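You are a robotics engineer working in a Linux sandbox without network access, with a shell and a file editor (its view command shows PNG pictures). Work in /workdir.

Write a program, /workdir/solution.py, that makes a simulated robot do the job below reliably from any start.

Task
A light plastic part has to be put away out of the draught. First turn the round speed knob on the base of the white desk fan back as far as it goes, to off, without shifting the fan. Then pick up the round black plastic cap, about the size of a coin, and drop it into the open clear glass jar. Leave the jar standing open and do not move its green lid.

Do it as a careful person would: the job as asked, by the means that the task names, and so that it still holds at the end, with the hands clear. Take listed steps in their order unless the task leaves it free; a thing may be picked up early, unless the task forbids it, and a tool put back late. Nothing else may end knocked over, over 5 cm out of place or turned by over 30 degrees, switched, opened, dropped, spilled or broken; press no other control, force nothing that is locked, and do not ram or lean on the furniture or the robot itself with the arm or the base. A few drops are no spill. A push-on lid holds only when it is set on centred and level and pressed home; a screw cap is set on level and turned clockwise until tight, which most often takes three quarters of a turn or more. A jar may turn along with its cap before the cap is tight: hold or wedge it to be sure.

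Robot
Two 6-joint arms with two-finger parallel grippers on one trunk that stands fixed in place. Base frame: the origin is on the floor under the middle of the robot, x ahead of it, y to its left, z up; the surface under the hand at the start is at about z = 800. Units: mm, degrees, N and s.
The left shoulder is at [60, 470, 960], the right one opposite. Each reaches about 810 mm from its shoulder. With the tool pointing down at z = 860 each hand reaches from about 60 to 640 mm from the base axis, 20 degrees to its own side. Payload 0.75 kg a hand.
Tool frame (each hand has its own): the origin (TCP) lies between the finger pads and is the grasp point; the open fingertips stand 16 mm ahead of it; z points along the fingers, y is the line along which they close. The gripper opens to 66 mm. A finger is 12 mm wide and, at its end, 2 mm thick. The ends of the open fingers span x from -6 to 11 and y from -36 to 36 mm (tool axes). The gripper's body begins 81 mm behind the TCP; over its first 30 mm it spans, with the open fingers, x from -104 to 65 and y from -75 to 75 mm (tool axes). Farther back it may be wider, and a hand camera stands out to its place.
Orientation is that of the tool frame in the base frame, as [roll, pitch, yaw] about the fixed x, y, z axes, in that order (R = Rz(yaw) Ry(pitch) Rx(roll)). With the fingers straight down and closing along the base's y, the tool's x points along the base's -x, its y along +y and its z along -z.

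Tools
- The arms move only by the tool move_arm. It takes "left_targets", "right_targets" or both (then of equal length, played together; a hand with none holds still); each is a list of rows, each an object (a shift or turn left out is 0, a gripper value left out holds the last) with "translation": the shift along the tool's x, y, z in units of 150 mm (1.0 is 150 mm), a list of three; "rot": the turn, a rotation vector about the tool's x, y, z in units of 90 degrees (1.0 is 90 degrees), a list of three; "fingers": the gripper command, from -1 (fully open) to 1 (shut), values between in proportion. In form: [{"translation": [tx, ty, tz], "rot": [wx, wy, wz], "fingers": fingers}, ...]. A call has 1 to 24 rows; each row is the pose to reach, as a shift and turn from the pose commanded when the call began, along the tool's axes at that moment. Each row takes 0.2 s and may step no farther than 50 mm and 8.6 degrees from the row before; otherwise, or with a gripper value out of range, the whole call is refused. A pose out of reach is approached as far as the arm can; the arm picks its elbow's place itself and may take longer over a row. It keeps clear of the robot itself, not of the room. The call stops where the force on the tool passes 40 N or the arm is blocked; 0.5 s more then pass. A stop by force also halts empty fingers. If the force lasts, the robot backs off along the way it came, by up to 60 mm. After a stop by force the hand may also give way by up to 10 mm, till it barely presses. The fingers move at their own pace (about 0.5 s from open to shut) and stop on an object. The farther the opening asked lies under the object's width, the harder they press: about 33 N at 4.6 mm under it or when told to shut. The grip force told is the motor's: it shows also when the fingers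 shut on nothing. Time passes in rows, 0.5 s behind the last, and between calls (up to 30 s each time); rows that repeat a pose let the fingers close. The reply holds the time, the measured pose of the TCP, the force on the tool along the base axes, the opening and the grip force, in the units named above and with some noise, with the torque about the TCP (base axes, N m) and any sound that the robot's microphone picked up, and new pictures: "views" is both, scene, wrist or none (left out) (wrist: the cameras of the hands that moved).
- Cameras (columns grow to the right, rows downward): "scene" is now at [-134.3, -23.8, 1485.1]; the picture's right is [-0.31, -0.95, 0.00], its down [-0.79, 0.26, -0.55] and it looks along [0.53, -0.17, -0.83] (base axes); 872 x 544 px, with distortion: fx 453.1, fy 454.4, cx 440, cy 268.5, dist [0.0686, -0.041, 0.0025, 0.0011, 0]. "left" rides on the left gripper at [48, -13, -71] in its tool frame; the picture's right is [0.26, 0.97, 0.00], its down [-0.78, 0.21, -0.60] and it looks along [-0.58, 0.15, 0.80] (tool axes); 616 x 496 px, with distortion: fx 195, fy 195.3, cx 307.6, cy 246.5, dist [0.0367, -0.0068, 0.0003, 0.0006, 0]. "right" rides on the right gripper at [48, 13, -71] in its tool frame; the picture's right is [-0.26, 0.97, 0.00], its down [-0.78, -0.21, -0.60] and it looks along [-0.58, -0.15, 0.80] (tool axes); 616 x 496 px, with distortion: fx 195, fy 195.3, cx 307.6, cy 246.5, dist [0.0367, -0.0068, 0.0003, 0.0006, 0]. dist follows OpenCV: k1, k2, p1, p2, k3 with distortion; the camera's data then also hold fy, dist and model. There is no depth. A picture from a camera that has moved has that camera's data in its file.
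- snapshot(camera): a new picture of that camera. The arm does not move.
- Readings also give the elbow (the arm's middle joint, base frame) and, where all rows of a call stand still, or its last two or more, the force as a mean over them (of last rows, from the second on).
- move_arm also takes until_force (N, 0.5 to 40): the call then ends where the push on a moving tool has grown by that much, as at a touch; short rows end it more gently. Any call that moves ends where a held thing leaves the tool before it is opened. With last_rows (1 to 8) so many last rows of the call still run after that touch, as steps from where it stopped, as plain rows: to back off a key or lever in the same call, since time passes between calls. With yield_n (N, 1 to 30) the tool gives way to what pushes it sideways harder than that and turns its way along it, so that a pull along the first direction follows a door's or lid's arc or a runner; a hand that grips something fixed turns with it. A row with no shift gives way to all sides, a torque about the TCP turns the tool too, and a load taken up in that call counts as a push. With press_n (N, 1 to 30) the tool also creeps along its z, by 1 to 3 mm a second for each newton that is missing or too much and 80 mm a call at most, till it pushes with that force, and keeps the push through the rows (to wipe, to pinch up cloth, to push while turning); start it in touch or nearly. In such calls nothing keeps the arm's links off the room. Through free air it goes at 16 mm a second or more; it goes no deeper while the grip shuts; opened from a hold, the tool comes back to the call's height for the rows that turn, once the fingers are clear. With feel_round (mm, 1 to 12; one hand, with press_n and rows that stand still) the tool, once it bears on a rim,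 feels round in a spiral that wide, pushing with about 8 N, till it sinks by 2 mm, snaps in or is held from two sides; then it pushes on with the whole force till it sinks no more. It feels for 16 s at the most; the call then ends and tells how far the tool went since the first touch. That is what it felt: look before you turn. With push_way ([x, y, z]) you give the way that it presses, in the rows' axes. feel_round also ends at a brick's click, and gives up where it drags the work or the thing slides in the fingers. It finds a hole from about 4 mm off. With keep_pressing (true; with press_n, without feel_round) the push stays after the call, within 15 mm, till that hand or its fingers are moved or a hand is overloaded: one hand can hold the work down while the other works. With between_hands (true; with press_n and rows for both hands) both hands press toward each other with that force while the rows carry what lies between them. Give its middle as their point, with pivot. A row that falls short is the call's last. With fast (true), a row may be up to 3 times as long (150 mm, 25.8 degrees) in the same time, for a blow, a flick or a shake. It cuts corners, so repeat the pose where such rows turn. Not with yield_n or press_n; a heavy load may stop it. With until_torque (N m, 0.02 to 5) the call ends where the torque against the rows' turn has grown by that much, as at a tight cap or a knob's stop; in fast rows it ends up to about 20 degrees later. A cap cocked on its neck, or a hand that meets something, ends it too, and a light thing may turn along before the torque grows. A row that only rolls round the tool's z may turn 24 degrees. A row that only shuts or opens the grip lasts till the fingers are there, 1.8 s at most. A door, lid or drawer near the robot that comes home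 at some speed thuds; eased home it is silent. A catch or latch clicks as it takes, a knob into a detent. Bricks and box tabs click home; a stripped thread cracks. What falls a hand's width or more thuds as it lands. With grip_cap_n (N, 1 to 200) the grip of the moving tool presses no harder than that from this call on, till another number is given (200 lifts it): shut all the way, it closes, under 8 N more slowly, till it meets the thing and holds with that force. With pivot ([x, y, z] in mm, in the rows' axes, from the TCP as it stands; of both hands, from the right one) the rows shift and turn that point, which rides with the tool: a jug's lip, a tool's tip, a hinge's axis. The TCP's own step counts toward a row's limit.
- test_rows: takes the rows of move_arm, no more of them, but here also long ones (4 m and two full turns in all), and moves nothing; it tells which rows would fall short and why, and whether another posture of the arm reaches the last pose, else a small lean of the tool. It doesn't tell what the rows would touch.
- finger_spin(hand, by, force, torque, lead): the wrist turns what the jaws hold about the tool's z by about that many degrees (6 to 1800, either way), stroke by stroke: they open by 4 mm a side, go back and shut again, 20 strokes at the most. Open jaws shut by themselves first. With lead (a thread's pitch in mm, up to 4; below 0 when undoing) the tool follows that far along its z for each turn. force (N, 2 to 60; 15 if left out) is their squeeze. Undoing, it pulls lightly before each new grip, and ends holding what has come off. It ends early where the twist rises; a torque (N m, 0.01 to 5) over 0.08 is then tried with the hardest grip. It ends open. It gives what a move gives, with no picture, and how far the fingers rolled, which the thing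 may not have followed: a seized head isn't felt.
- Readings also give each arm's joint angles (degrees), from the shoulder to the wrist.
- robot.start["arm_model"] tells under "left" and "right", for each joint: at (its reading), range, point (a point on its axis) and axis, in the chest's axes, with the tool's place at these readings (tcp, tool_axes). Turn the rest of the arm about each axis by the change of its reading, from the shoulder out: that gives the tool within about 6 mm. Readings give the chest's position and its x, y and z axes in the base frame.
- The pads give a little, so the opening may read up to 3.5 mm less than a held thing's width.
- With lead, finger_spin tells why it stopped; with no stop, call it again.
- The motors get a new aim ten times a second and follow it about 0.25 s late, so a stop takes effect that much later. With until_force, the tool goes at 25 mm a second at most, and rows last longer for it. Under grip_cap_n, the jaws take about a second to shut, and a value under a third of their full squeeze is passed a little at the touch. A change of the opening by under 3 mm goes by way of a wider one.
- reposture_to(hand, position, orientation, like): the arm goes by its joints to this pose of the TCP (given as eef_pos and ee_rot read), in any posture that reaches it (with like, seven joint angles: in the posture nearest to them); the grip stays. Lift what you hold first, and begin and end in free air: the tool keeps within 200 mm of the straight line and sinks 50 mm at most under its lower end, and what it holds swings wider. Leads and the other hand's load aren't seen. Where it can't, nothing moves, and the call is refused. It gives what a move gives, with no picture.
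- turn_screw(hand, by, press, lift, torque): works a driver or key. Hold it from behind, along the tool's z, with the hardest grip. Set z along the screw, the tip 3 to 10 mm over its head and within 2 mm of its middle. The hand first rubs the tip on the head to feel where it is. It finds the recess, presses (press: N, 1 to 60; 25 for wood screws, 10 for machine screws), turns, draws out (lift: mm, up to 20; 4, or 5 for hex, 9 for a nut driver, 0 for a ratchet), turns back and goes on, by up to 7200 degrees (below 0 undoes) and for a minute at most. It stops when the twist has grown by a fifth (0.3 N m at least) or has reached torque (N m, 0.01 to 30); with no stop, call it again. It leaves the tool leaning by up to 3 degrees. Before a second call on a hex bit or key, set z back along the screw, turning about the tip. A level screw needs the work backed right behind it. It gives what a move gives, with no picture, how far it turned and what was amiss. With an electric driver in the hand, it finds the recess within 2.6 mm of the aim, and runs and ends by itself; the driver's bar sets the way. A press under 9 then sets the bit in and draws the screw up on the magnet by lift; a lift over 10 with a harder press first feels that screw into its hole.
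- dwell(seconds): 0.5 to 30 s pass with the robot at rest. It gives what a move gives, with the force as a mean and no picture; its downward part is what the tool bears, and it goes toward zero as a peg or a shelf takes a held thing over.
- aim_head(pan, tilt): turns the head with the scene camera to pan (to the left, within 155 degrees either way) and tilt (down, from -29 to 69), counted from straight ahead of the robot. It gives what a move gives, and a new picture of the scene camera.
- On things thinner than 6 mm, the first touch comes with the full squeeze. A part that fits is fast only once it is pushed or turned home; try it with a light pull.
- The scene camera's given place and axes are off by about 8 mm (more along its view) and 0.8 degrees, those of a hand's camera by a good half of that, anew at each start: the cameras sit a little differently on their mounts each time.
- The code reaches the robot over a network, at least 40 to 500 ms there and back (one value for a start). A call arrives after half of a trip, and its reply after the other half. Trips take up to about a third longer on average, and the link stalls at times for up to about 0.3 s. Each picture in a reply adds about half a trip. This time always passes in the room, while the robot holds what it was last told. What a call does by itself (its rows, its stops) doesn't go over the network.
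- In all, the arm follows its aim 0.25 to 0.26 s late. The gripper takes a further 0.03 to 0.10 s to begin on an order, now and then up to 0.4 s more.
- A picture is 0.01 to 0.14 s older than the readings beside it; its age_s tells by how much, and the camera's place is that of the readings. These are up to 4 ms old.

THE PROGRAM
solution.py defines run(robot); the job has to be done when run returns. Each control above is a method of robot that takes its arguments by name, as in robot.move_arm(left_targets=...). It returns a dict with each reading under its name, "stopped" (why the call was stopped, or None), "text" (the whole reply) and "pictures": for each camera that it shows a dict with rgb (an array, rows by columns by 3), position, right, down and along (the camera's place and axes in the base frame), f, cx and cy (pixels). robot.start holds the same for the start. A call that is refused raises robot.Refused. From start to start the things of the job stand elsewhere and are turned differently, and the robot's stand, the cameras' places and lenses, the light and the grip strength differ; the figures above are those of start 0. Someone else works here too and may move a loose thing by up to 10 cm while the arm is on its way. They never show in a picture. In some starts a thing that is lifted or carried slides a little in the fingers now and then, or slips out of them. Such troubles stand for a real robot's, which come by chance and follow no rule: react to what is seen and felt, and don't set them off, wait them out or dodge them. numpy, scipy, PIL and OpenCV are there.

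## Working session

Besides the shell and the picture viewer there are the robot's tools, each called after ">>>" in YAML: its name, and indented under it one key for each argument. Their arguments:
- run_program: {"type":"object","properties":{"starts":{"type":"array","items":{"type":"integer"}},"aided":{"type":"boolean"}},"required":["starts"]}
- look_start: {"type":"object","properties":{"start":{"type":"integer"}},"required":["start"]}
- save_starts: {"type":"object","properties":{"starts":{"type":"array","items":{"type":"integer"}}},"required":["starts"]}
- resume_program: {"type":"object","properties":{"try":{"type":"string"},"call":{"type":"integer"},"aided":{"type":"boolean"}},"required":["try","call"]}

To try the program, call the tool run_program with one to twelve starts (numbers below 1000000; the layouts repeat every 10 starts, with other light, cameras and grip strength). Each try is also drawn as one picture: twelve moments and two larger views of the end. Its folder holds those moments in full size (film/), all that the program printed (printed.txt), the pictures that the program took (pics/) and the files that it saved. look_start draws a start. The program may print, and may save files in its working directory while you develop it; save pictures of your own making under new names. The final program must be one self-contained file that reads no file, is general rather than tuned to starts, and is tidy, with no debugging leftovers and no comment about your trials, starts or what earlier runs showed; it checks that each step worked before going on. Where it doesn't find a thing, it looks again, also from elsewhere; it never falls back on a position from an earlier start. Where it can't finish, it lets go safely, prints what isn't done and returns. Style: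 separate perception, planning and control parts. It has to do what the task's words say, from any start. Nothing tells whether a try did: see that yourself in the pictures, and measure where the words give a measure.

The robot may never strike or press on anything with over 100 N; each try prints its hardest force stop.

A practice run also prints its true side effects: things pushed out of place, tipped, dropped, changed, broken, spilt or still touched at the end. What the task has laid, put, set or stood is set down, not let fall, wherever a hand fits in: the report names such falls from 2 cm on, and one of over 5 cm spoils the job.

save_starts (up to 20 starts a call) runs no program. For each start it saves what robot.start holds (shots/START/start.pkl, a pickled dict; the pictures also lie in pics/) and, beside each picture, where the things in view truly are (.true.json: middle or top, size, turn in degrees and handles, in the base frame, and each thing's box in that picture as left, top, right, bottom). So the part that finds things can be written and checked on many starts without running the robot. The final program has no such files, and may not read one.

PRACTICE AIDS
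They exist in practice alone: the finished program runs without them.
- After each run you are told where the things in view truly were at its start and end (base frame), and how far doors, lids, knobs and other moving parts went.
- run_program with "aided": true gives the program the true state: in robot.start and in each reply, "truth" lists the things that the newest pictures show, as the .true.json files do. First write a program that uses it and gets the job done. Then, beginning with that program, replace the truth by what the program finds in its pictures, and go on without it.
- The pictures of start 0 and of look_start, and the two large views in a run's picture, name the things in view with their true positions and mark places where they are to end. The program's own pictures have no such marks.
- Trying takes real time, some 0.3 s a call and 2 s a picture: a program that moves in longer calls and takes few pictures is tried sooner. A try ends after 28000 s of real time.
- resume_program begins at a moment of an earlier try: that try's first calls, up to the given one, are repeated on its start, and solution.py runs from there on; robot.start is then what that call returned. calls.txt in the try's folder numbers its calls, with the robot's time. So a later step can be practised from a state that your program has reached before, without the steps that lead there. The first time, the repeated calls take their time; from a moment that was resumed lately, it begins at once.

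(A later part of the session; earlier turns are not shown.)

```bash
cd /workdir; mkdir -p dev; cat > dev/common.py <<'E'
import json,glob,pickle,numpy as np,cv2
def truth(s):
    seen={}
    for c in ['scene','left','right']:
        j=json.load(open(f'/workdir/shots/{s}/pics/000_{c}.true.json'))
        for t in j['things']:
            n=t['name']
            if n=='lid' and t['size'][0]!=54: n='lid2'
            seen[n]=t
    return seen
def start(s): return pickle.load(open(f'/workdir/shots/{s}/start.pkl','rb'))
def mont(ims,cols):
    h=max(i.shape[0] for i in ims);w=max(i.shape[1] for i in ims)
    rows=(len(ims)+cols-1)//cols
    M=np.zeros((rows*h,cols*w,3),np.uint8)
    for k,i in enumerate(ims):
        if i.ndim==2: i=np.dstack([i]*3)
        M[k//cols*h:k//cols*h+i.shape[0],k%cols*w:k%cols*w+i.shape[1]]=i
    return M
def save(p,rgb): cv2.imwrite(p,rgb[...,::-1] if rgb.ndim==3 else rgb)
E
cd dev; python3 -c "
from common import *
ims=[]
for s in range(20):
    if s==17: continue
    t=truth(s);d=start(s)
    print(s,[t[k]['centre'][:2] if k in t else None for k in ['desk fan speed dial','hinge cap','nut jar','lid']],d['left_eef_pos'],d['right_eef_pos'],d['head pan, tilt'],d['pictures']['scene']['position'],d['pictures']['scene']['f'],d['pictures']['left']['f'],d['pictures']['right']['f'])
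    if s in (1,3,5,7): ims.append(d['pictures']['scene']['rgb'])
save('/tmp/m.png',mont(ims,2))
"
```

```text
0 [[480.0, -260.0], [407.0, -102.0], [293.0, -2.0], [380.0, 130.0]] [285.0, 57.9, 1073.1] [275.3, -222.8, 1075.1] [-18.1, 56.4] [-134.3  -23.8 1485.1] 453.1 195.0 195.0
1 [[480.0, -210.0], [434.0, -59.0], [371.0, 10.0], [380.0, 180.0]] [284.8, 55.7, 1073.4] [276.5, -222.1, 1138.2] [0.2, 52.3] [-1.2580e+02  2.0000e-01  1.4907e+03] 429.6 195.0 195.0
2 [[480.0, -260.0], [409.0, -166.0], [346.0, -53.0], [380.0, 130.0]] [289.9, 20.6, 1072.6] [272.7, -226.7, 1074.9] [-1.8, 53.6] [-127.4   -2.6 1488.9] 381.4 195.0 195.0
3 [[480.0, -210.0], [416.0, -7.0], [302.0, -29.0], [380.0, 180.0]] [284.8, 58.1, 1073.3] [298.5, -191.2, 1131.0] [-17.8, 43.1] [-120.8  -27.7 1504.7] 365.3 195.0 195.0
4 [[480.0, -260.0], [340.0, -132.0], [386.0, -43.0], None] [396.5, 469.8, 1100.6] [333.2, -374.9, 1104.9] [0.6, 57.6] [-1.3200e+02  8.0000e-01  1.4836e+03] 382.9 195.0 195.0
5 [[530.0, -310.0], [342.0, -127.0], [433.0, -111.0], None] [397.1, 469.7, 1134.8] [301.8, -290.0, 1138.5] [-11.2, 40.3] [-115.9  -18.  1509. ] 387.7 195.0 195.0
6 [[480.0, -210.0], [382.0, -45.0], [313.0, -39.0], [380.0, 180.0]] [281.5, 70.4, 1072.5] [335.6, -292.2, 1136.2] [11.1, 54.3] [-129.6   15.2 1488. ] 377.0 195.0 195.0
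7 [[530.0, -210.0], [479.0, -10.0], [397.0, 79.0], [430.0, 180.0]] [269.9, 107.0, 1073.9] [308.5, -173.7, 1098.4] [6.3, 54.5] [-128.8    8.7 1487.7] 441.5 195.0 195.0
8 [[530.0, -260.0], [420.0, -185.0], [391.0, -92.0], None] [397.5, 470.1, 1130.8] [322.0, -268.2, 1134.7] [-0.3, 48.7] [-1.219e+02 -5.000e-01  1.496e+03] 362.8 195.0 195.0
9 [[480.0, -260.0], [321.0, -117.0], [370.0, -11.0], None] [396.2, 470.1, 1036.4] [285.2, -306.0, 1178.9] [-26.4, 46.4] [-128.8  -38.8 1499.4] 363.7 195.0 195.0
10 [[480.0, -260.0], [407.0, -102.0], [293.0, -2.0], [380.0, 130.0]] [289.8, 23.5, 1072.8] [306.7, -285.1, 1161.2] [-1.7, 55.9] [-130.1   -2.2 1485.8] 402.7 195.0 195.0
11 [[480.0, -210.0], [434.0, -59.0], [371.0, 10.0], [380.0, 180.0]] [287.6, 37.2, 1072.9] [291.6, -201.8, 1126.8] [7.8, 62.5] [-139.1    9.4 1477.4] 385.9 195.0 195.0
12 [[480.0, -260.0], [409.0, -166.0], [346.0, -53.0], None] [397.0, 470.9, 1120.6] [323.3, -265.8, 1124.8] [-1.4, 55.2] [-129.1   -1.9 1486.8] 389.3 195.0 195.0
13 [[480.0, -210.0], [416.0, -7.0], [302.0, -29.0], [380.0, 180.0]] [282.6, 65.9, 1073.3] [282.8, -212.8, 1075.2] [-10.9, 54.6] [-129.9  -14.9 1487.6] 379.4 195.0 195.0
14 [[480.0, -260.0], [340.0, -132.0], [386.0, -43.0], None] [396.5, 469.8, 1102.5] [403.4, -394.6, 1106.8] [-13.7, 49.2] [-124.8  -20.  1495.3] 405.7 195.0 195.0
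15 [[530.0, -310.0], [342.0, -127.0], [433.0, -111.0], None] [397.2, 469.7, 1138.7] [362.1, -430.5, 1143.0] [-25.6, 42.2] [-124.7  -39.4 1506. ] 404.3 195.0 195.0
16 [[480.0, -210.0], [382.0, -45.0], [313.0, -39.0], [380.0, 180.0]] [290.1, 17.4, 1071.7] [289.2, -205.5, 1109.5] [-10.2, 55.7] [-130.9  -13.7 1486.1] 442.7 195.0 195.0
18 [[530.0, -260.0], [420.0, -185.0], [391.0, -92.0], [430.0, 130.0]] [290.3, 8.0, 1072.1] [275.2, -316.1, 1182.7] [8.2, 40.5] [-115.3   13.3 1508.8] 425.4 195.0 195.0
19 [[480.0, -260.0], [321.0, -117.0], [370.0, -11.0], [380.0, 130.0]] [288.9, 26.1, 1072.6] [312.0, -279.2, 1173.6] [-29.8, 57.3] [-141.7  -37.5 1484. ] 439.2 195.0 195.0
```

View /tmp/m.png

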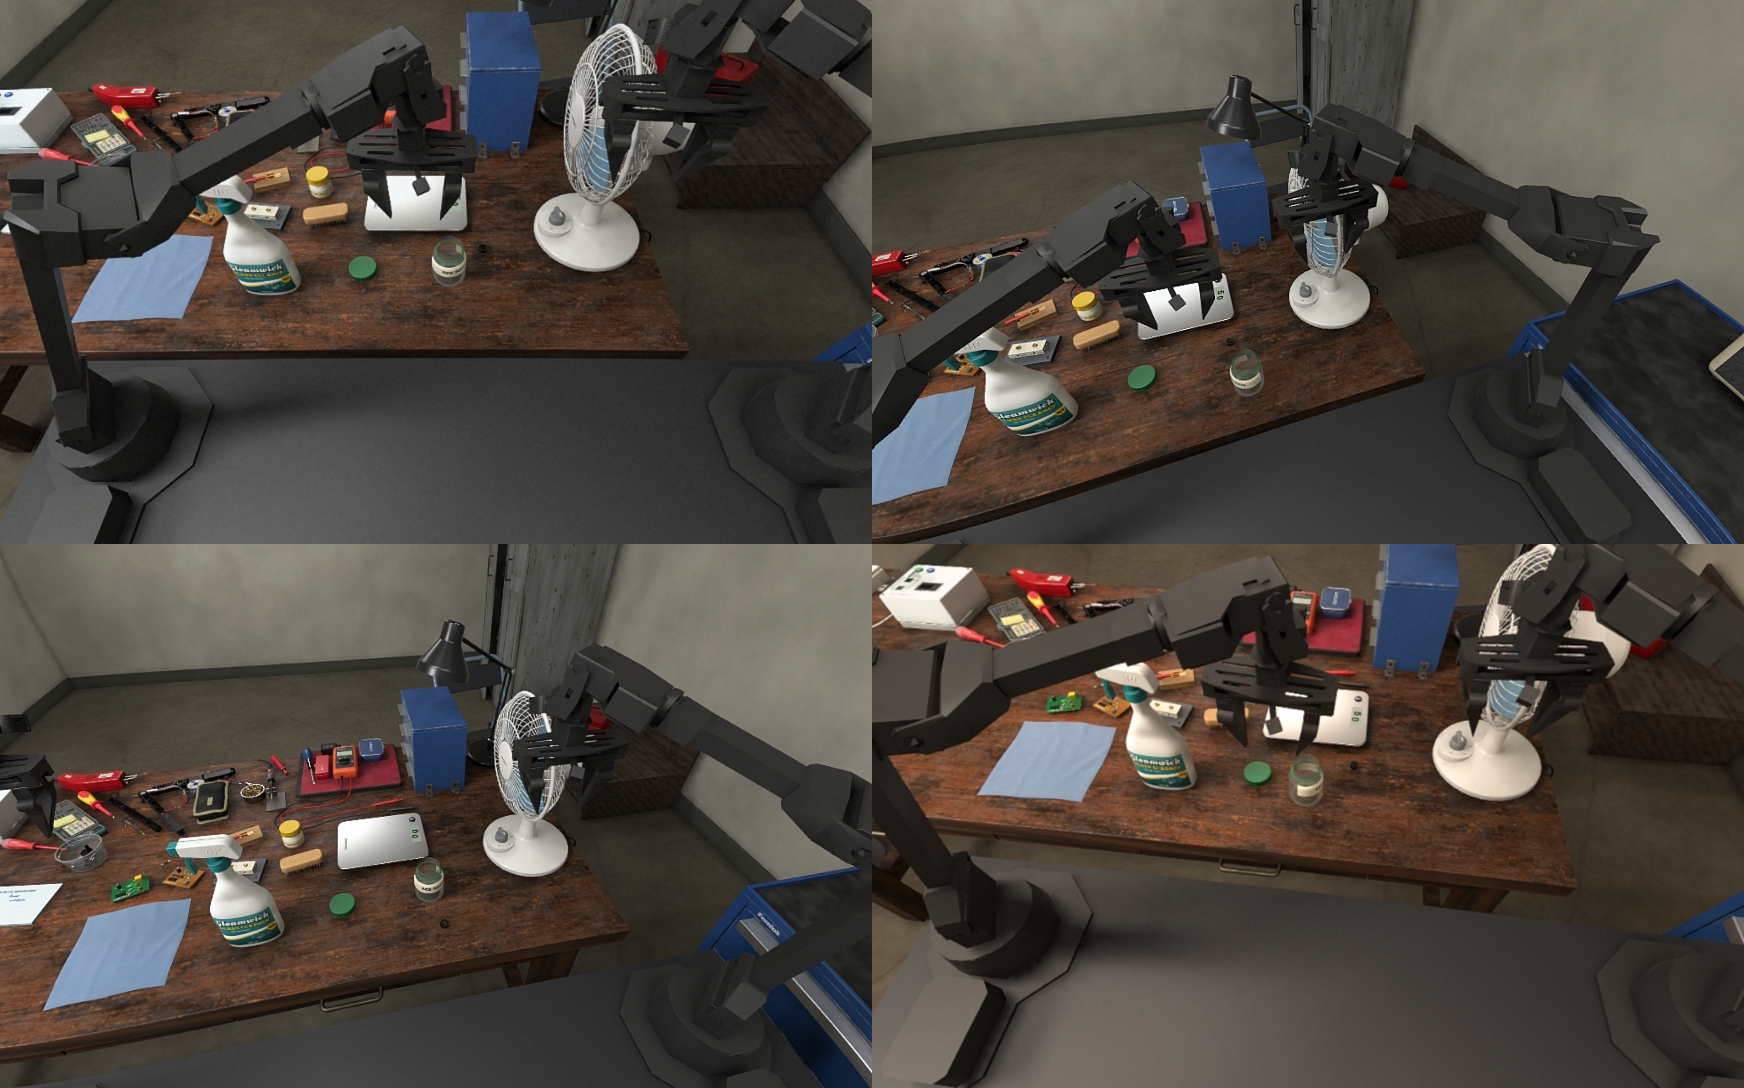

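```bash
cd /workdir/dev; python3 -c "
from common import *
ims=[]
for s in (1,7,16,18):
    d=start(s)
    j=json.load(open(f'/workdir/shots/{s}/pics/000_scene.true.json'))
    for n in ['desk fan speed dial','hinge cap','nut jar']:
      for t in j['things']:
        if t['name']==n:
            b=t['box'];cx=(b[0]+b[2])//2;cy=(b[1]+b[3])//2
            ims.append(cv2.resize(d['pictures']['scene']['rgb'][cy-32:cy+32,cx-40:cx+40],None,fx=5,fy=5,interpolation=cv2.INTER_CUBIC))
save('/tmp/m.png',mont(ims,3))
ims=[]
for s in (1,7,16,8):
    d=start(s)
    ims.append(d['pictures']['right']['rgb'])
for s in (2,18):
    d=start(s)
    ims.append(d['pictures']['left']['rgb'])
save('/tmp/m2.png',mont(ims,3))
"
```

```text
(no output)
```

View /tmp/m.png

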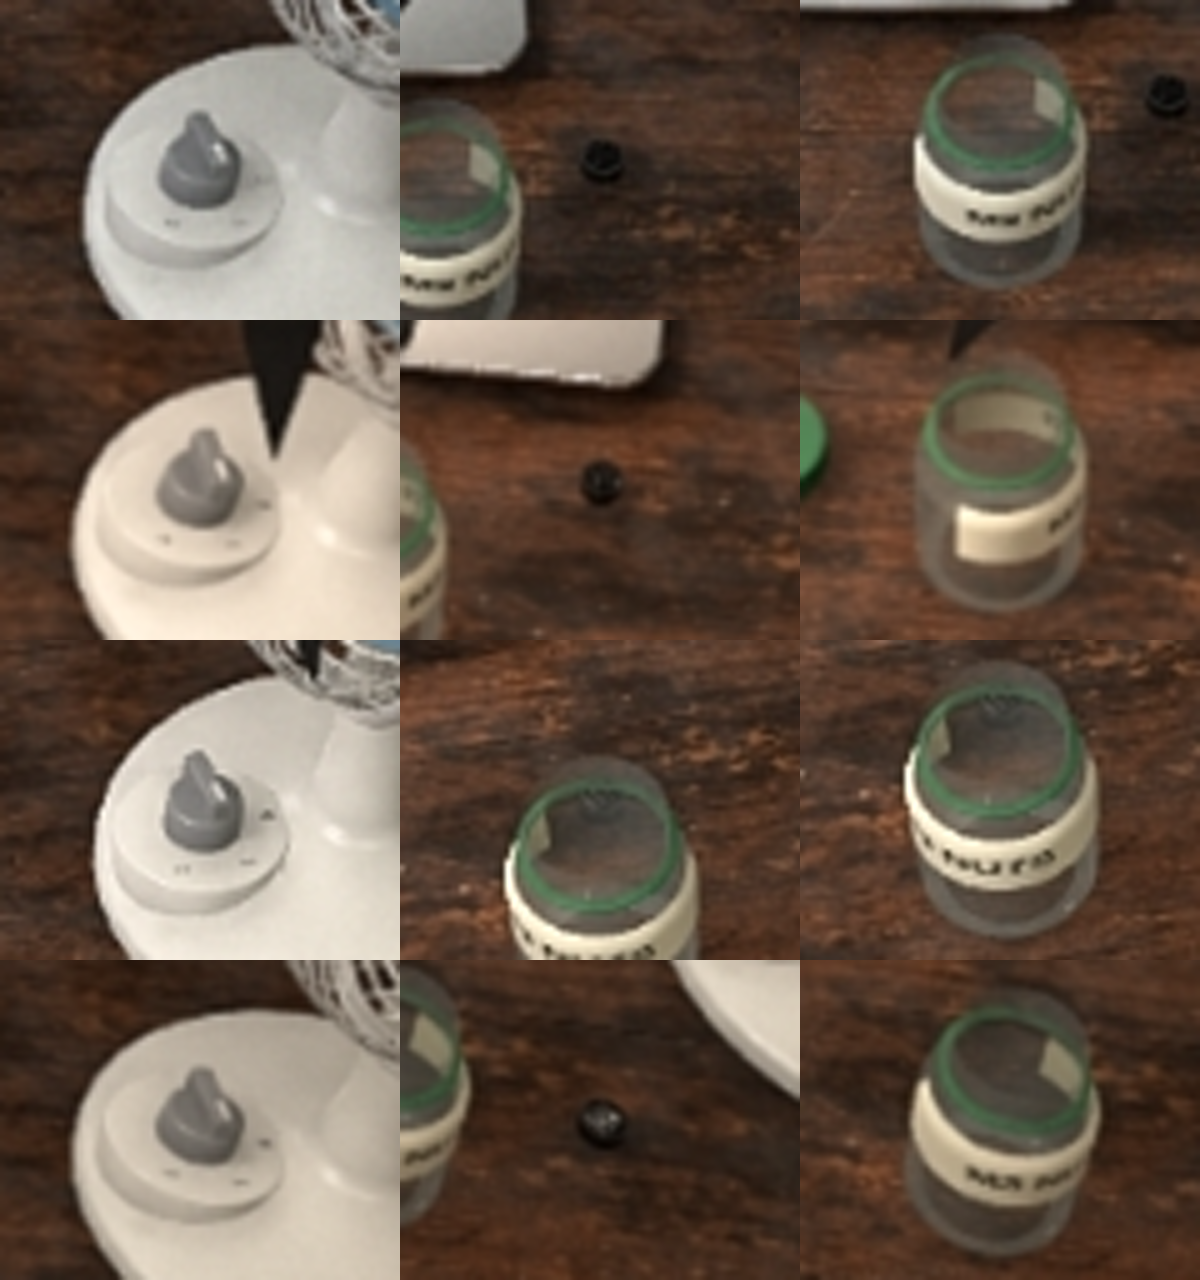

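View /tmp/m2.png

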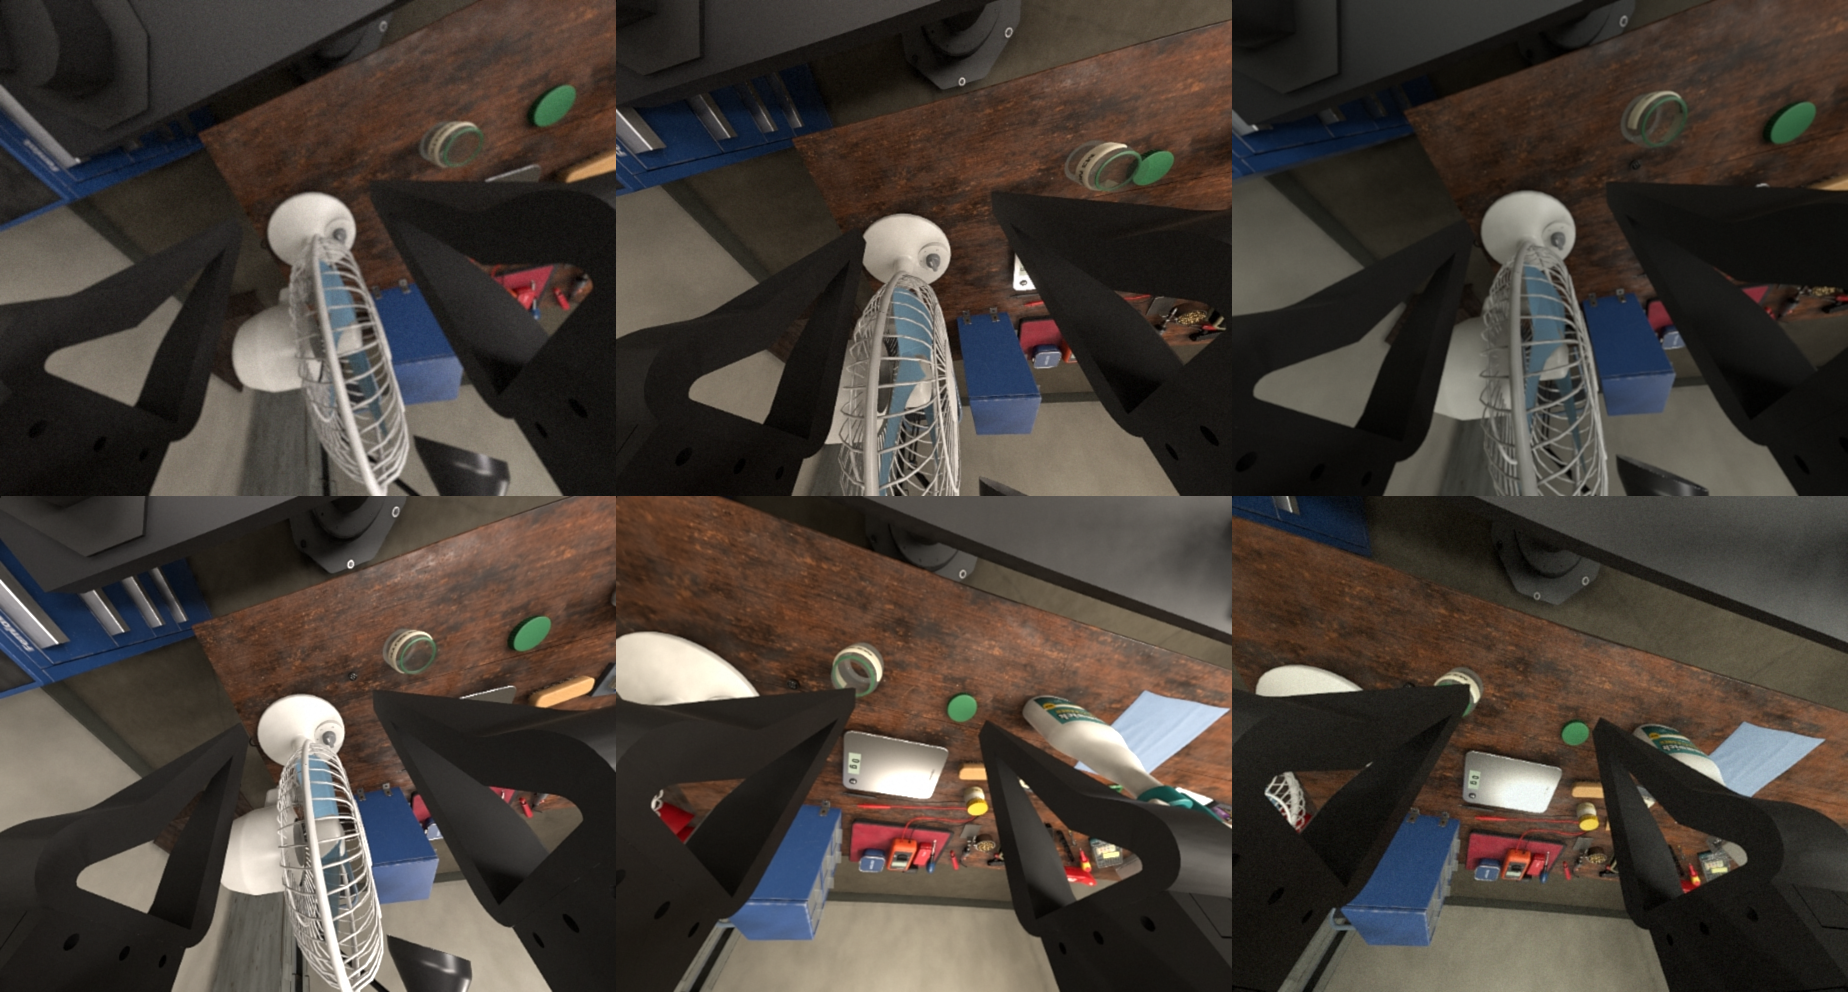

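```bash
cd /workdir; cat > dev/probe_head.py <<'E'
import numpy as np, pickle, cv2
from scipy.spatial.transform import Rotation as Rot
LOG=[]
def Rof(e): return Rot.from_euler('xyz',e,degrees=True).as_matrix()
def aim(az,tilt,roll=0):
    """hand stands at azimuth az from the TCP, tilted from vertical; roll 0: camera underneath"""
    down=np.diag([-1.,1,-1])
    return Rot.from_euler('z',az-180,degrees=True).as_matrix()@Rot.from_euler('y',-tilt,degrees=True).as_matrix()@down@Rot.from_euler('z',roll,degrees=True).as_matrix()
class Arm:
    def __init__(s,robot,h):
        s.r=robot;s.h=h;s.last=robot.start
        s.cp,s.cR=s.pose()
    def pose(s): return np.array(s.last[s.h+'_eef_pos'],float),Rof(s.last[s.h+'_ee_rot'])
    def go(s,p=None,R=None,f=None,step=35,rstep=7,hold=0,tag='',**kw):
        p=s.cp if p is None else np.array(p,float);R=s.cR if R is None else R
        rv=Rot.from_matrix(s.cR.T@R).as_rotvec(degrees=True);d=s.cR.T@(p-s.cp)
        n=max(1,int(np.ceil(max(np.linalg.norm(d)/step,np.linalg.norm(rv)/rstep))))
        if n+hold>24:
            s.go((p+s.cp)/2,s.cR@Rot.from_rotvec(rv/2,degrees=True).as_matrix(),f,step,rstep)
            return s.go(p,R,f,step,rstep,hold,tag,**kw)
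        rows=[]
        for k in list(range(1,n+1))+[n]*hold:
            row={'translation':list(d*k/n/150),'rot':list(rv*k/n/90)}
            if f is not None: row['fingers']=f
            rows.append(row)
        r=s.r.move_arm(**{s.h+'_targets':rows},**kw)
        s.last=r;s.cp=p;s.cR=R
        mp,mR=s.pose()
        print(len(LOG),tag,s.h,'t',r['time'],'cmd',p.round(1),'err',(mp-p).round(1),'rerr',Rot.from_matrix(mR@R.T).as_rotvec(degrees=True).round(1),'F',r[s.h+'_wrist_force'],'T',r[s.h+'_ft_torque'],'w',r[s.h+'_grip_width'],r[s.h+'_grip_force'],'q',r[s.h+'_joint angles'],r['stopped'],r.get('sound'))
        r['cmd']=(s.h,p,R);r['tag']=tag;LOG.append(r)
        return r
def dump(): pickle.dump(LOG,open('log.pkl','wb'))
E
cat dev/probe_head.py > solution.py; cat >> solution.py <<'E'
def run(robot):
    LOG.append(robot.start)
    L=Arm(robot,'left');R=Arm(robot,'right')
    try:
        LOG.append(robot.aim_head(pan=-12,tilt=50))
        R.go([260,-200,1075],aim(180,0),tag='home',views='both')
        print(R.last['text']); print(R.last.keys())
        L.go([250,130,1120],aim(120,20),views='both')
        R.go([240,-200,1075],aim(180,0,90),views='both')
        LOG.append(robot.snapshot(camera='left'))
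        R.go([250,-200,1000],aim(180,0,0))
        R.go([330,-200,950],aim(180,30,0),views='both')
        R.go([360,-220,930],aim(170,55,0),views='both')
        LOG.append(robot.snapshot(camera='left'))
        for d in ([2,0,0],[2,0,0],[-2,0,0],[-2,0,0],[0,2,0],[0,2,0],[0,-2,0],[0,-2,0],[0,0,2],[0,0,2],[0,0,2],[0,0,2],[0,0,-2],[0,0,-2],[0,0,-2],[0,0,-2]):
            R.go(R.cp+d)
        R.go(f=0,hold=2,views='wrist')
        R.go(f=1,hold=2,views='wrist')
    finally: dump()
E
```

```text
(no output)
```

>>> run_program:
  starts: [0]
  aided: true

```text
start 0: the program ran to its end; ended at 39 s after 27 calls; force stops 0; side effects: none; picture: runs/002_start0/film.png
truly, at the start (base frame, mm): desk fan speed dial middle [480.0, -260.0, 847.0], turned to 80.0 degrees (shut 0.0, open 120.0); hinge cap middle [407.0, -102.0, 805.0], turned 173.0 degrees; nut jar middle [293.0, -2.0, 844.0], turned 135.0 degrees; desk fan vanes middle [480.0, -288.0, 1065.0], turned to 18936.6 degrees (shut 0.0, open 180.0); desk fan middle [480.0, -330.0, 999.0], turned 180.0 degrees; spray bottle trigger middle [350.0, 339.0, 1025.0], turned to -0.0 degrees (shut 0.0, open 20.0); lid middle [380.0, 130.0, 807.0], turned -90.0 degrees; spray bottle middle [350.0, 303.0, 935.0], turned -90.0 degrees; cleaning brush middle [515.0, 220.0, 817.0], turned -78.0 degrees; kitchen scale middle [558.0, 30.0, 809.0], turned 0.0 degrees; kitchen scale tare button middle [613.0, -56.0, 819.0], slid to -0.0 (shut 0.0, open 2.0); lid middle [610.0, 250.0, 847.0], turned -120.0 degrees; cross-head terminal screw middle [523.0, 344.0, 828.0], turned to 0.0 degrees (shut 0.0, open 340.0)
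truly, at the end (base frame, mm): desk fan speed dial middle [480.0, -260.0, 847.0], turned to 80.0 degrees (shut 0.0, open 120.0); hinge cap middle [407.0, -102.0, 805.0], turned 173.0 degrees; nut jar middle [293.0, -2.0, 844.0], turned 135.0 degrees; desk fan middle [480.0, -330.0, 999.0], turned 180.0 degrees; desk fan vanes middle [480.0, -288.0, 1065.0], turned to 117861.9 degrees (shut 0.0, open 180.0); spray bottle trigger middle [350.0, 339.0, 1025.0], turned to -0.0 degrees (shut 0.0, open 20.0); spray bottle middle [350.0, 303.0, 935.0], turned -90.0 degrees; kitchen scale tare button middle [613.0, -56.0, 819.0], slid to -0.0 (shut 0.0, open 2.0); lid middle [380.0, 130.0, 807.0], turned -90.0 degrees; kitchen scale middle [558.0, 30.0, 809.0], turned 0.0 degrees; test probe middle [677.0, -47.0, 806.0], turned -95.0 degrees; desk fan cord middle [508.0, -437.0, 621.0]; cleaning brush middle [515.0, 220.0, 817.0], turned -78.0 degrees; test probe middle [716.0, -7.0, 806.0], turned -86.0 degrees
truly, parts that move: desk fan speed dial turns from 0 (shut) to 120 (open) degrees: 80 at the start, 80 to 80 on the way, 80 at the end; desk fan vanes turns from 0 (shut) to 180 (open) degrees: 18936.6 at the start, 18936.6 to 117862 on the way, 117862 at the end; spray bottle trigger turns from 0 (shut) to 20 (open) degrees: -0 at the start, -0 to -0 on the way, -0 at the end; kitchen scale tare button slides from 0 (shut) to 2 (open) mm: -0 at the start, -0 to -0 on the way, -0 at the end; cross-head terminal screw turns from 0 (shut) to 340 (open) degrees: 0 at the start, 0 to 0 on the way, 0 at the end
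.6, 55.6, 122.5] None None
15  right t 25.0 cmd [ 360. -216.  930.] err [ 0.5 -2.4  2.2] rerr [ 0.4 -0.1 -0.2] F [-2.7, -11.2, 1.4] T [0.19, 0.09, 0.28] w 66.0 0.0 q [63.5, 6.5, 0.0, 126.5, -71.6, 55.8, 122.5] None None
16  right t 26.1 cmd [ 360. -218.  930.] err [0.3 0.  2.2] rerr [ 0.4 -0.1 -0.1] F [-0.8, -4.4, 1.3] T [0.06, 0.06, -0.02] w 66.0 0.0 q [63.6, 6.5, 0.0, 126.4, -71.6, 55.8, 122.5] None None
17  right t 27.2 cmd [ 360. -220.  930.] err [0.3 2.  2.2] rerr [ 0.4 -0.1 -0.1] F [0.6, 5.6, 3.9] T [-0.06, 0.03, -0.22] w 66.0 0.0 q [63.6, 6.5, 0.0, 126.5, -71.6, 55.8, 122.5] None None
18  right t 28.2 cmd [ 360. -220.  932.] err [0.3 1.8 0. ] rerr [ 0.3 -0.1 -0.1] F [1.8, 4.1, -0.9] T [0.03, 0.02, 0.06] w 66.0 0.1 q [63.6, 6.5, 0.0, 126.5, -71.6, 55.8, 122.4] None None
19  right t 29.2 cmd [ 360. -220.  934.] err [ 0.   1.4 -2.3] rerr [-0.   0.1  0.1] F [2.4, 4.6, -2.4] T [0.11, -0.01, 0.24] w 66.0 0.0 q [63.6, 6.5, 0.0, 126.5, -71.5, 55.8, 121.9] None None
20  right t 30.2 cmd [ 360. -220.  936.] err [-0.5  0.9 -4.7] rerr [-0.3  0.3  0.1] F [3.3, 4.8, -5.2] T [0.16, 0.08, 0.31] w 66.0 0.1 q [63.6, 6.5, 0.0, 126.5, -71.3, 55.9, 121.6] None None
21  right t 31.2 cmd [ 360. -220.  938.] err [-0.5  0.  -7. ] rerr [-0.7  0.4  0.1] F [1.7, 4.8, -7.0] T [0.12, 0.0, 0.23] w 66.0 0.1 q [63.5, 6.5, 0.0, 126.5, -71.0, 56.0, 121.0] None None
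22  right t 32.3 cmd [ 360. -220.  936.] err [-0.4  0.  -4.8] rerr [-0.6  0.4  0. ] F [3.0, 3.4, -4.6] T [0.13, 0.13, 0.2] w 66.0 0.2 q [63.5, 6.5, 0.0, 126.5, -71.0, 56.0, 121.1] None None
23  right t 33.3 cmd [ 360. -220.  934.] err [-0.2  0.1 -2.5] rerr [-0.4  0.3 -0.1] F [0.3, 3.7, -1.4] T [-0.09, 0.03, -0.23] w 66.0 0.0 q [63.5, 6.5, 0.0, 126.5, -71.1, 56.0, 121.5] None None
24  right t 34.4 cmd [ 360. -220.  932.] err [-0.2  0.4  0. ] rerr [-0.1  0.1 -0.3] F [0.3, 3.8, 0.0] T [-0.08, 0.02, -0.19] w 66.0 0.0 q [63.5, 6.5, 0.0, 126.5, -71.3, 56.0, 121.9] None None
25  right t 35.4 cmd [ 360. -220.  930.] err [0.4 1.1 2.4] rerr [ 0.3 -0.2 -0.2] F [1.7, 6.4, 3.7] T [-0.13, 0.0, -0.31] w 66.0 0.1 q [63.5, 6.4, 0.0, 126.6, -71.6, 55.9, 122.5] None None
26  right t 37.1 cmd [ 360. -220.  930.] err [0.4 0.9 2.2] rerr [ 0.4 -0.2 -0.3] F [1.7, 3.3, 2.9] T [0.09, 0.18, 0.01] w 32.9 0.0 q [63.5, 6.5, 0.0, 126.6, -71.7, 55.9, 122.7] None None
27  right t 38.9 cmd [ 360. -220.  930.] err [0.8 1.4 2.3] rerr [ 0.3 -0.4 -0. ] F [0.9, 6.1, 2.0] T [-0.16, -0.02, -0.29] w 0.0 26.5 q [63.5, 6.5, 0.0, 126.7, -72.1, 55.7, 122.7] None None
```

```bash
cd /workdir; ls runs/002_start0 runs/002_start0/pics; head -45 runs/002_start0/printed.txt | cut -c1-900
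```

```text
runs/002_start0:
calls.txt
film
film.png
log.pkl
pics
printed.txt
solution.py

runs/002_start0/pics:
000_left.json
000_left.png
000_right.json
000_right.png
000_scene.json
000_scene.png
001_scene.json
001_scene.png
002_right.json
002_right.png
002_scene.json
002_scene.png
003_left.json
003_left.png
003_scene.json
003_scene.png
004_right.json
004_right.png
004_scene.json
004_scene.png
005_left.json
005_left.png
007_right.json
007_right.png
007_scene.json
007_scene.png
008_right.json
008_right.png
008_scene.json
008_scene.png
009_left.json
009_left.png
029_right.json
029_right.png
030_right.json
030_right.png
2 home right t 2.5 cmd [ 260. -200. 1075.] err [-1.5 -4.   0.5] rerr [0.1 0.  0. ] F [-6.2, -9.4, -6.2] T [-0.18, 0.27, 0.05] w 66.0 0.0 q [53.2, -5.2, 0.0, 93.1, 0.1, 92.1, 53.2] None None
time: 2.5
left_eef_pos: [285.0, 58.0, 1072.9]
left_ee_rot: [179.3, -0.2, 180.0]
left_wrist_force: [3.2, -6.4, 5.4]
left_ft_torque: [0.28, 0.2, -0.01]
left_grip_width: 66.0
left_grip_force: 0.1
left_joint angles: [61.4, 24.6, 0.0, 53.0, -0.1, 103.2, 61.4]
left_elbow: [145.9, 313.1, 1208.1]
right_eef_pos: [258.5, -204.0, 1075.5]
right_ee_rot: [179.9, 0.0, -180.0]
right_wrist_force: [-6.2, -9.4, -6.2]
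right_ft_torque: [-0.18, 0.27, 0.05]
right_grip_width: 66.0
right_grip_force: 0.0
right_joint angles: [53.2, -5.2, 0.0, 93.1, 0.1, 92.1, 53.2]
right_elbow: [79.0, -444.1, 1264.2]
right joints allow a turn about the tool's z of: [120.0, -220.0]
chest position: [-0.0, 0.1, 960.0]
chest axes: [[1.0, 0.0, 0.0], [0.0, 1.0, 0.0], [0.0, 0.0, 1.0]]
head pan, tilt: [-11.9, 50.0]
dict_keys(['stopped', 'text', 'time', 'left_eef_pos', 'left_ee_rot', 'left_wrist_force', 'left_ft_torque', 'left_grip_width', 'left_grip_force', 'left_joint angles', 'left_elbow', 'right_eef_pos', 'right_ee_rot', 'right_wrist_force', 'right_ft_torque', 'right_grip_width', 'right_grip_force', 'right_joint angles', 'right_elbow', "right joints allow a turn about the tool's z of", 'chest position', 'chest axes', 'head pan, tilt', 'truth', 'pictures', 'cmd', 'tag'])
3  left t 5.7 cmd [ 250.  130. 1120.] err [ 0.7 -1.3 -3.3] rerr [0.7 0.4 0.3] F [6.1, -12.3, 8.9] T [0.41, 0.07, 0.05] w 66.0 0.0 q [61.0, -6.0, 0.0, 88.2, -0.4, 78.6, 1.3] None None
4  right t 9.5 cmd [ 240. -200. 1075.] err [ 2.9  1.6 -3.9] rerr [-0.5  0.3  0.3] F [8.9, 12.1, 5.6] T [-0.12, -0.02, 0.03] w 66.0 0.0 q [56.1, -5.6, 0.0, 94.4, 0.0, 91.8, 145.7] None None
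6  right t 13.7 cmd [ 250. -200. 1000.] err [-1.1  1.   5.5] rerr [ 0.5 -0.4 -0.3] F [0.7, 2.4, 5.9] T [-0.29, 0.15, -0.02] w 66.0 0.1 q [55.1, -4.8, 0.0, 106.1, 0.0, 78.1, 55.4] None None
7  right t 15.6 cmd [ 330. -200.  950.] err [1.  0.3 5.1] rerr [ 0.8 -0.2 -0.4] F [0.8, 2.3, 7.2] T [-0.21, 0.19, -0.17] w 66.0 0.0 q [57.6, -1.8, 0.0, 118.3, -32.8, 50.8, 76.5] None None
8  right t 17.6 cmd [ 360. -220.  930.] err [2.1 1.2 5. ] rerr [ 1.1  0.3 -0.3] F [3.1, 2.4, 5.2] T [0.24, 0.21, 0.17] w 66.0 0.1 q [63.1, 5.9, 0.0, 126.3, -71.0, 55.3, 121.7] None None
10  right t 19.4 cmd [ 362. -220.  930.] err [0.4 1.1 4.6] rerr [ 0.7 -0.  -0.1] F [0.5, 1.3, 5.7] T [0.03, 0.11, -0.07] w 66.0 0.0 q [63.1, 6.0, 0.0, 126.4, -71.5, 55.5, 121.9] None None
11  right t 20.6 cmd [ 364. -220.  930.] err [-0.8  0.   3.4] rerr [ 0.5  0.  -0.2] F [-3.2, -3.5, 3.1] T [-0.12, -0.04, -0.28] w 66.0 0.0 q [62.9, 6.3, 0.0, 126.4, -71.6, 55.4, 122.0] None None
12  right t 21.6 cmd [ 362. -220.  930.] err [1.2 0.1 3.3] rerr [ 0.5  0.  -0.2] F [-0.9, -3.2, 2.4] T [0.08, 0.05, 0.09] w 66.0 0.1 q [62.9, 6.3, 0.0, 126.4, -71.6, 55.4, 122.0] None None
13  right t 22.9 cmd [ 360. -220.  930.] err [1.9 1.1 3.3] rerr [ 0.5  0.  -0.2] F [3.9, 3.8, 2.4] T [0.18, 0.18, 0.24] w 66.0 0.1 q [63.2, 6.3, 0.0, 126.4, -71.6, 55.5, 122.2] None None
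14  right t 24.0 cmd [ 360. -218.  930.] err [ 1.  -0.7  3.1] rerr [ 0.6 -0.1 -0.3] F [-1.0, -4.6, 4.1] T [0.21, 0.23, 0.17] w 66.0 0.2 q [63.3, 6.3, 0.0, 126.5, -71.6, 55.6, 122.5] None None
15  right t 25.0 cmd [ 360. -216.  930.] err [ 0.5 -2.4  2.2] rerr [ 0.4 -0.1 -0.2] F [-2.7, -11.2, 1.4] T [0.19, 0.09, 0.28] w 66.0 0.0 q [63.5, 6.5, 0.0, 126.5, -71.6, 55.8, 122.5] None None
16  right t 26.1 cmd [ 360. -218.  930.] err [0.3 0.  2.2] rerr [ 0.4 -0.1 -0.1] F [-0.8, -4.4, 1.3] T [0.06, 0.06, -0.02] w 66.0 0.0 q [63.6, 6.5, 0.0, 126.4, -71.6, 55.8, 122.5] None None
17  right t 27.2 cmd [ 360. -220.  930.] err [0.3 2.  2.2] rerr [ 0.4 -0.1 -0.1] F [0.6, 5.6, 3.9] T [-0.06, 0.03, -0.22] w 66.0 0.0 q [63.6, 6.5, 0.0, 126.5, -71.6, 55.8, 122.5] None None
18  right t 28.2 cmd [ 360. -220.  932.] err [0.3 1.8 0. ] rerr [ 0.3 -0.1 -0.1] F [1.8, 4.1, -0.9] T [0.03, 0.02, 0.06] w 66.0 0.1 q [63.6, 6.5, 0.0, 126.5, -71.6, 55.8, 122.4] None None
19  right t 29.2 cmd [ 360. -220.  934.] err [ 0.   1.4 -2.3] rerr [-0.   0.1  0.1] F [2.4, 4.6, -2.4] T [0.11, -0.01, 0.24] w 66.0 0.0 q [63.6, 6.5, 0.0, 126.5, -71.5, 55.8, 121.9] None None
20  right t 30.2 cmd [ 360. -220.  936.] err [-0.5  0.9 -4.7] rerr [-0.3  0.3  0.1] F [3.3, 4.8, -5.2] T [0.16, 0.08, 0.31] w 66.0 0.1 q [63.6, 6.5, 0.0, 126.5, -71.3, 55.9, 121.6] None None
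21  right t 31.2 cmd [ 360. -220.  938.] err [-0.5  0.  -7. ] rerr [-0.7  0.4  0.1] F [1.7, 4.8, -7.0] T [0.12, 0.0, 0.23] w 66.0 0.1 q [63.5, 6.5, 0.0, 126.5, -71.0, 56.0, 121.0] None None
22  right t 32.3 cmd [ 360. -220.  936.] err [-0.4  0.  -4.8] rerr [-0.6  0.4  0. ] F [3.0, 3.4, -4.6] T [0.13, 0.13, 0.2] w 66.0 0.2 q [63.5, 6.5, 0.0, 126.5, -71.0, 56.0, 121.1] None None
23  right t 33.3 cmd [ 360. -220.  934.] err [-0.2  0.1 -2.5] rerr [-0.4  0.3 -0.1] F [0.3, 3.7, -1.4] T [-0.09, 0.03, -0.23] w 66.0 0.0 q [63.5, 6.5, 0.0, 126.5, -71.1, 56.0, 121.5] None None
24  right t 34.4 cmd [ 360. -220.  932.] err [-0.2  0.4  0. ] rerr [-0.1  0.1 -0.3] F [0.3, 3.8, 0.0] T [-0.08, 0.02, -0.19] w 66.0 0.0 q [63.5, 6.5, 0.0, 126.5, -71.3, 56.0, 121.9] None None
25  right t 35.4 cmd [ 360. -220.  930.] err [0.4 1.1 2.4] rerr [ 0.3 -0.2 -0.2] F [1.7, 6.4, 3.7] T [-0.13, 0.0, -0.31] w 66.0 0.1 q [63.5, 6.4, 0.0, 126.6, -71.6, 55.9, 122.5] None None
26  right t 37.1 cmd [ 360. -220.  930.] err [0.4 0.9 2.2] rerr [ 0.4 -0.2 -0.3] F [1.7, 3.3, 2.9] T [0.09, 0.18, 0.01] w 32.9 0.0 q [63.5, 6.5, 0.0, 126.6, -71.7, 55.9, 122.7] None None
```

```bash
cd /workdir/dev; python3 -c "
from common import *
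rd=lambda n: cv2.imread('/workdir/runs/002_start0/pics/'+n+'.png')[...,::-1]
g=lambda i:(255*(i/255.)**0.7).astype(np.uint8)
save('/tmp/m.png',mont([g(rd(n)) for n in ['002_scene','004_scene','007_scene','008_scene']],2))
save('/tmp/m2.png',mont([g(rd(n)) for n in ['003_left','005_left','009_left','008_right','029_right','030_right']],3))
"
```

```text
(no output)
```

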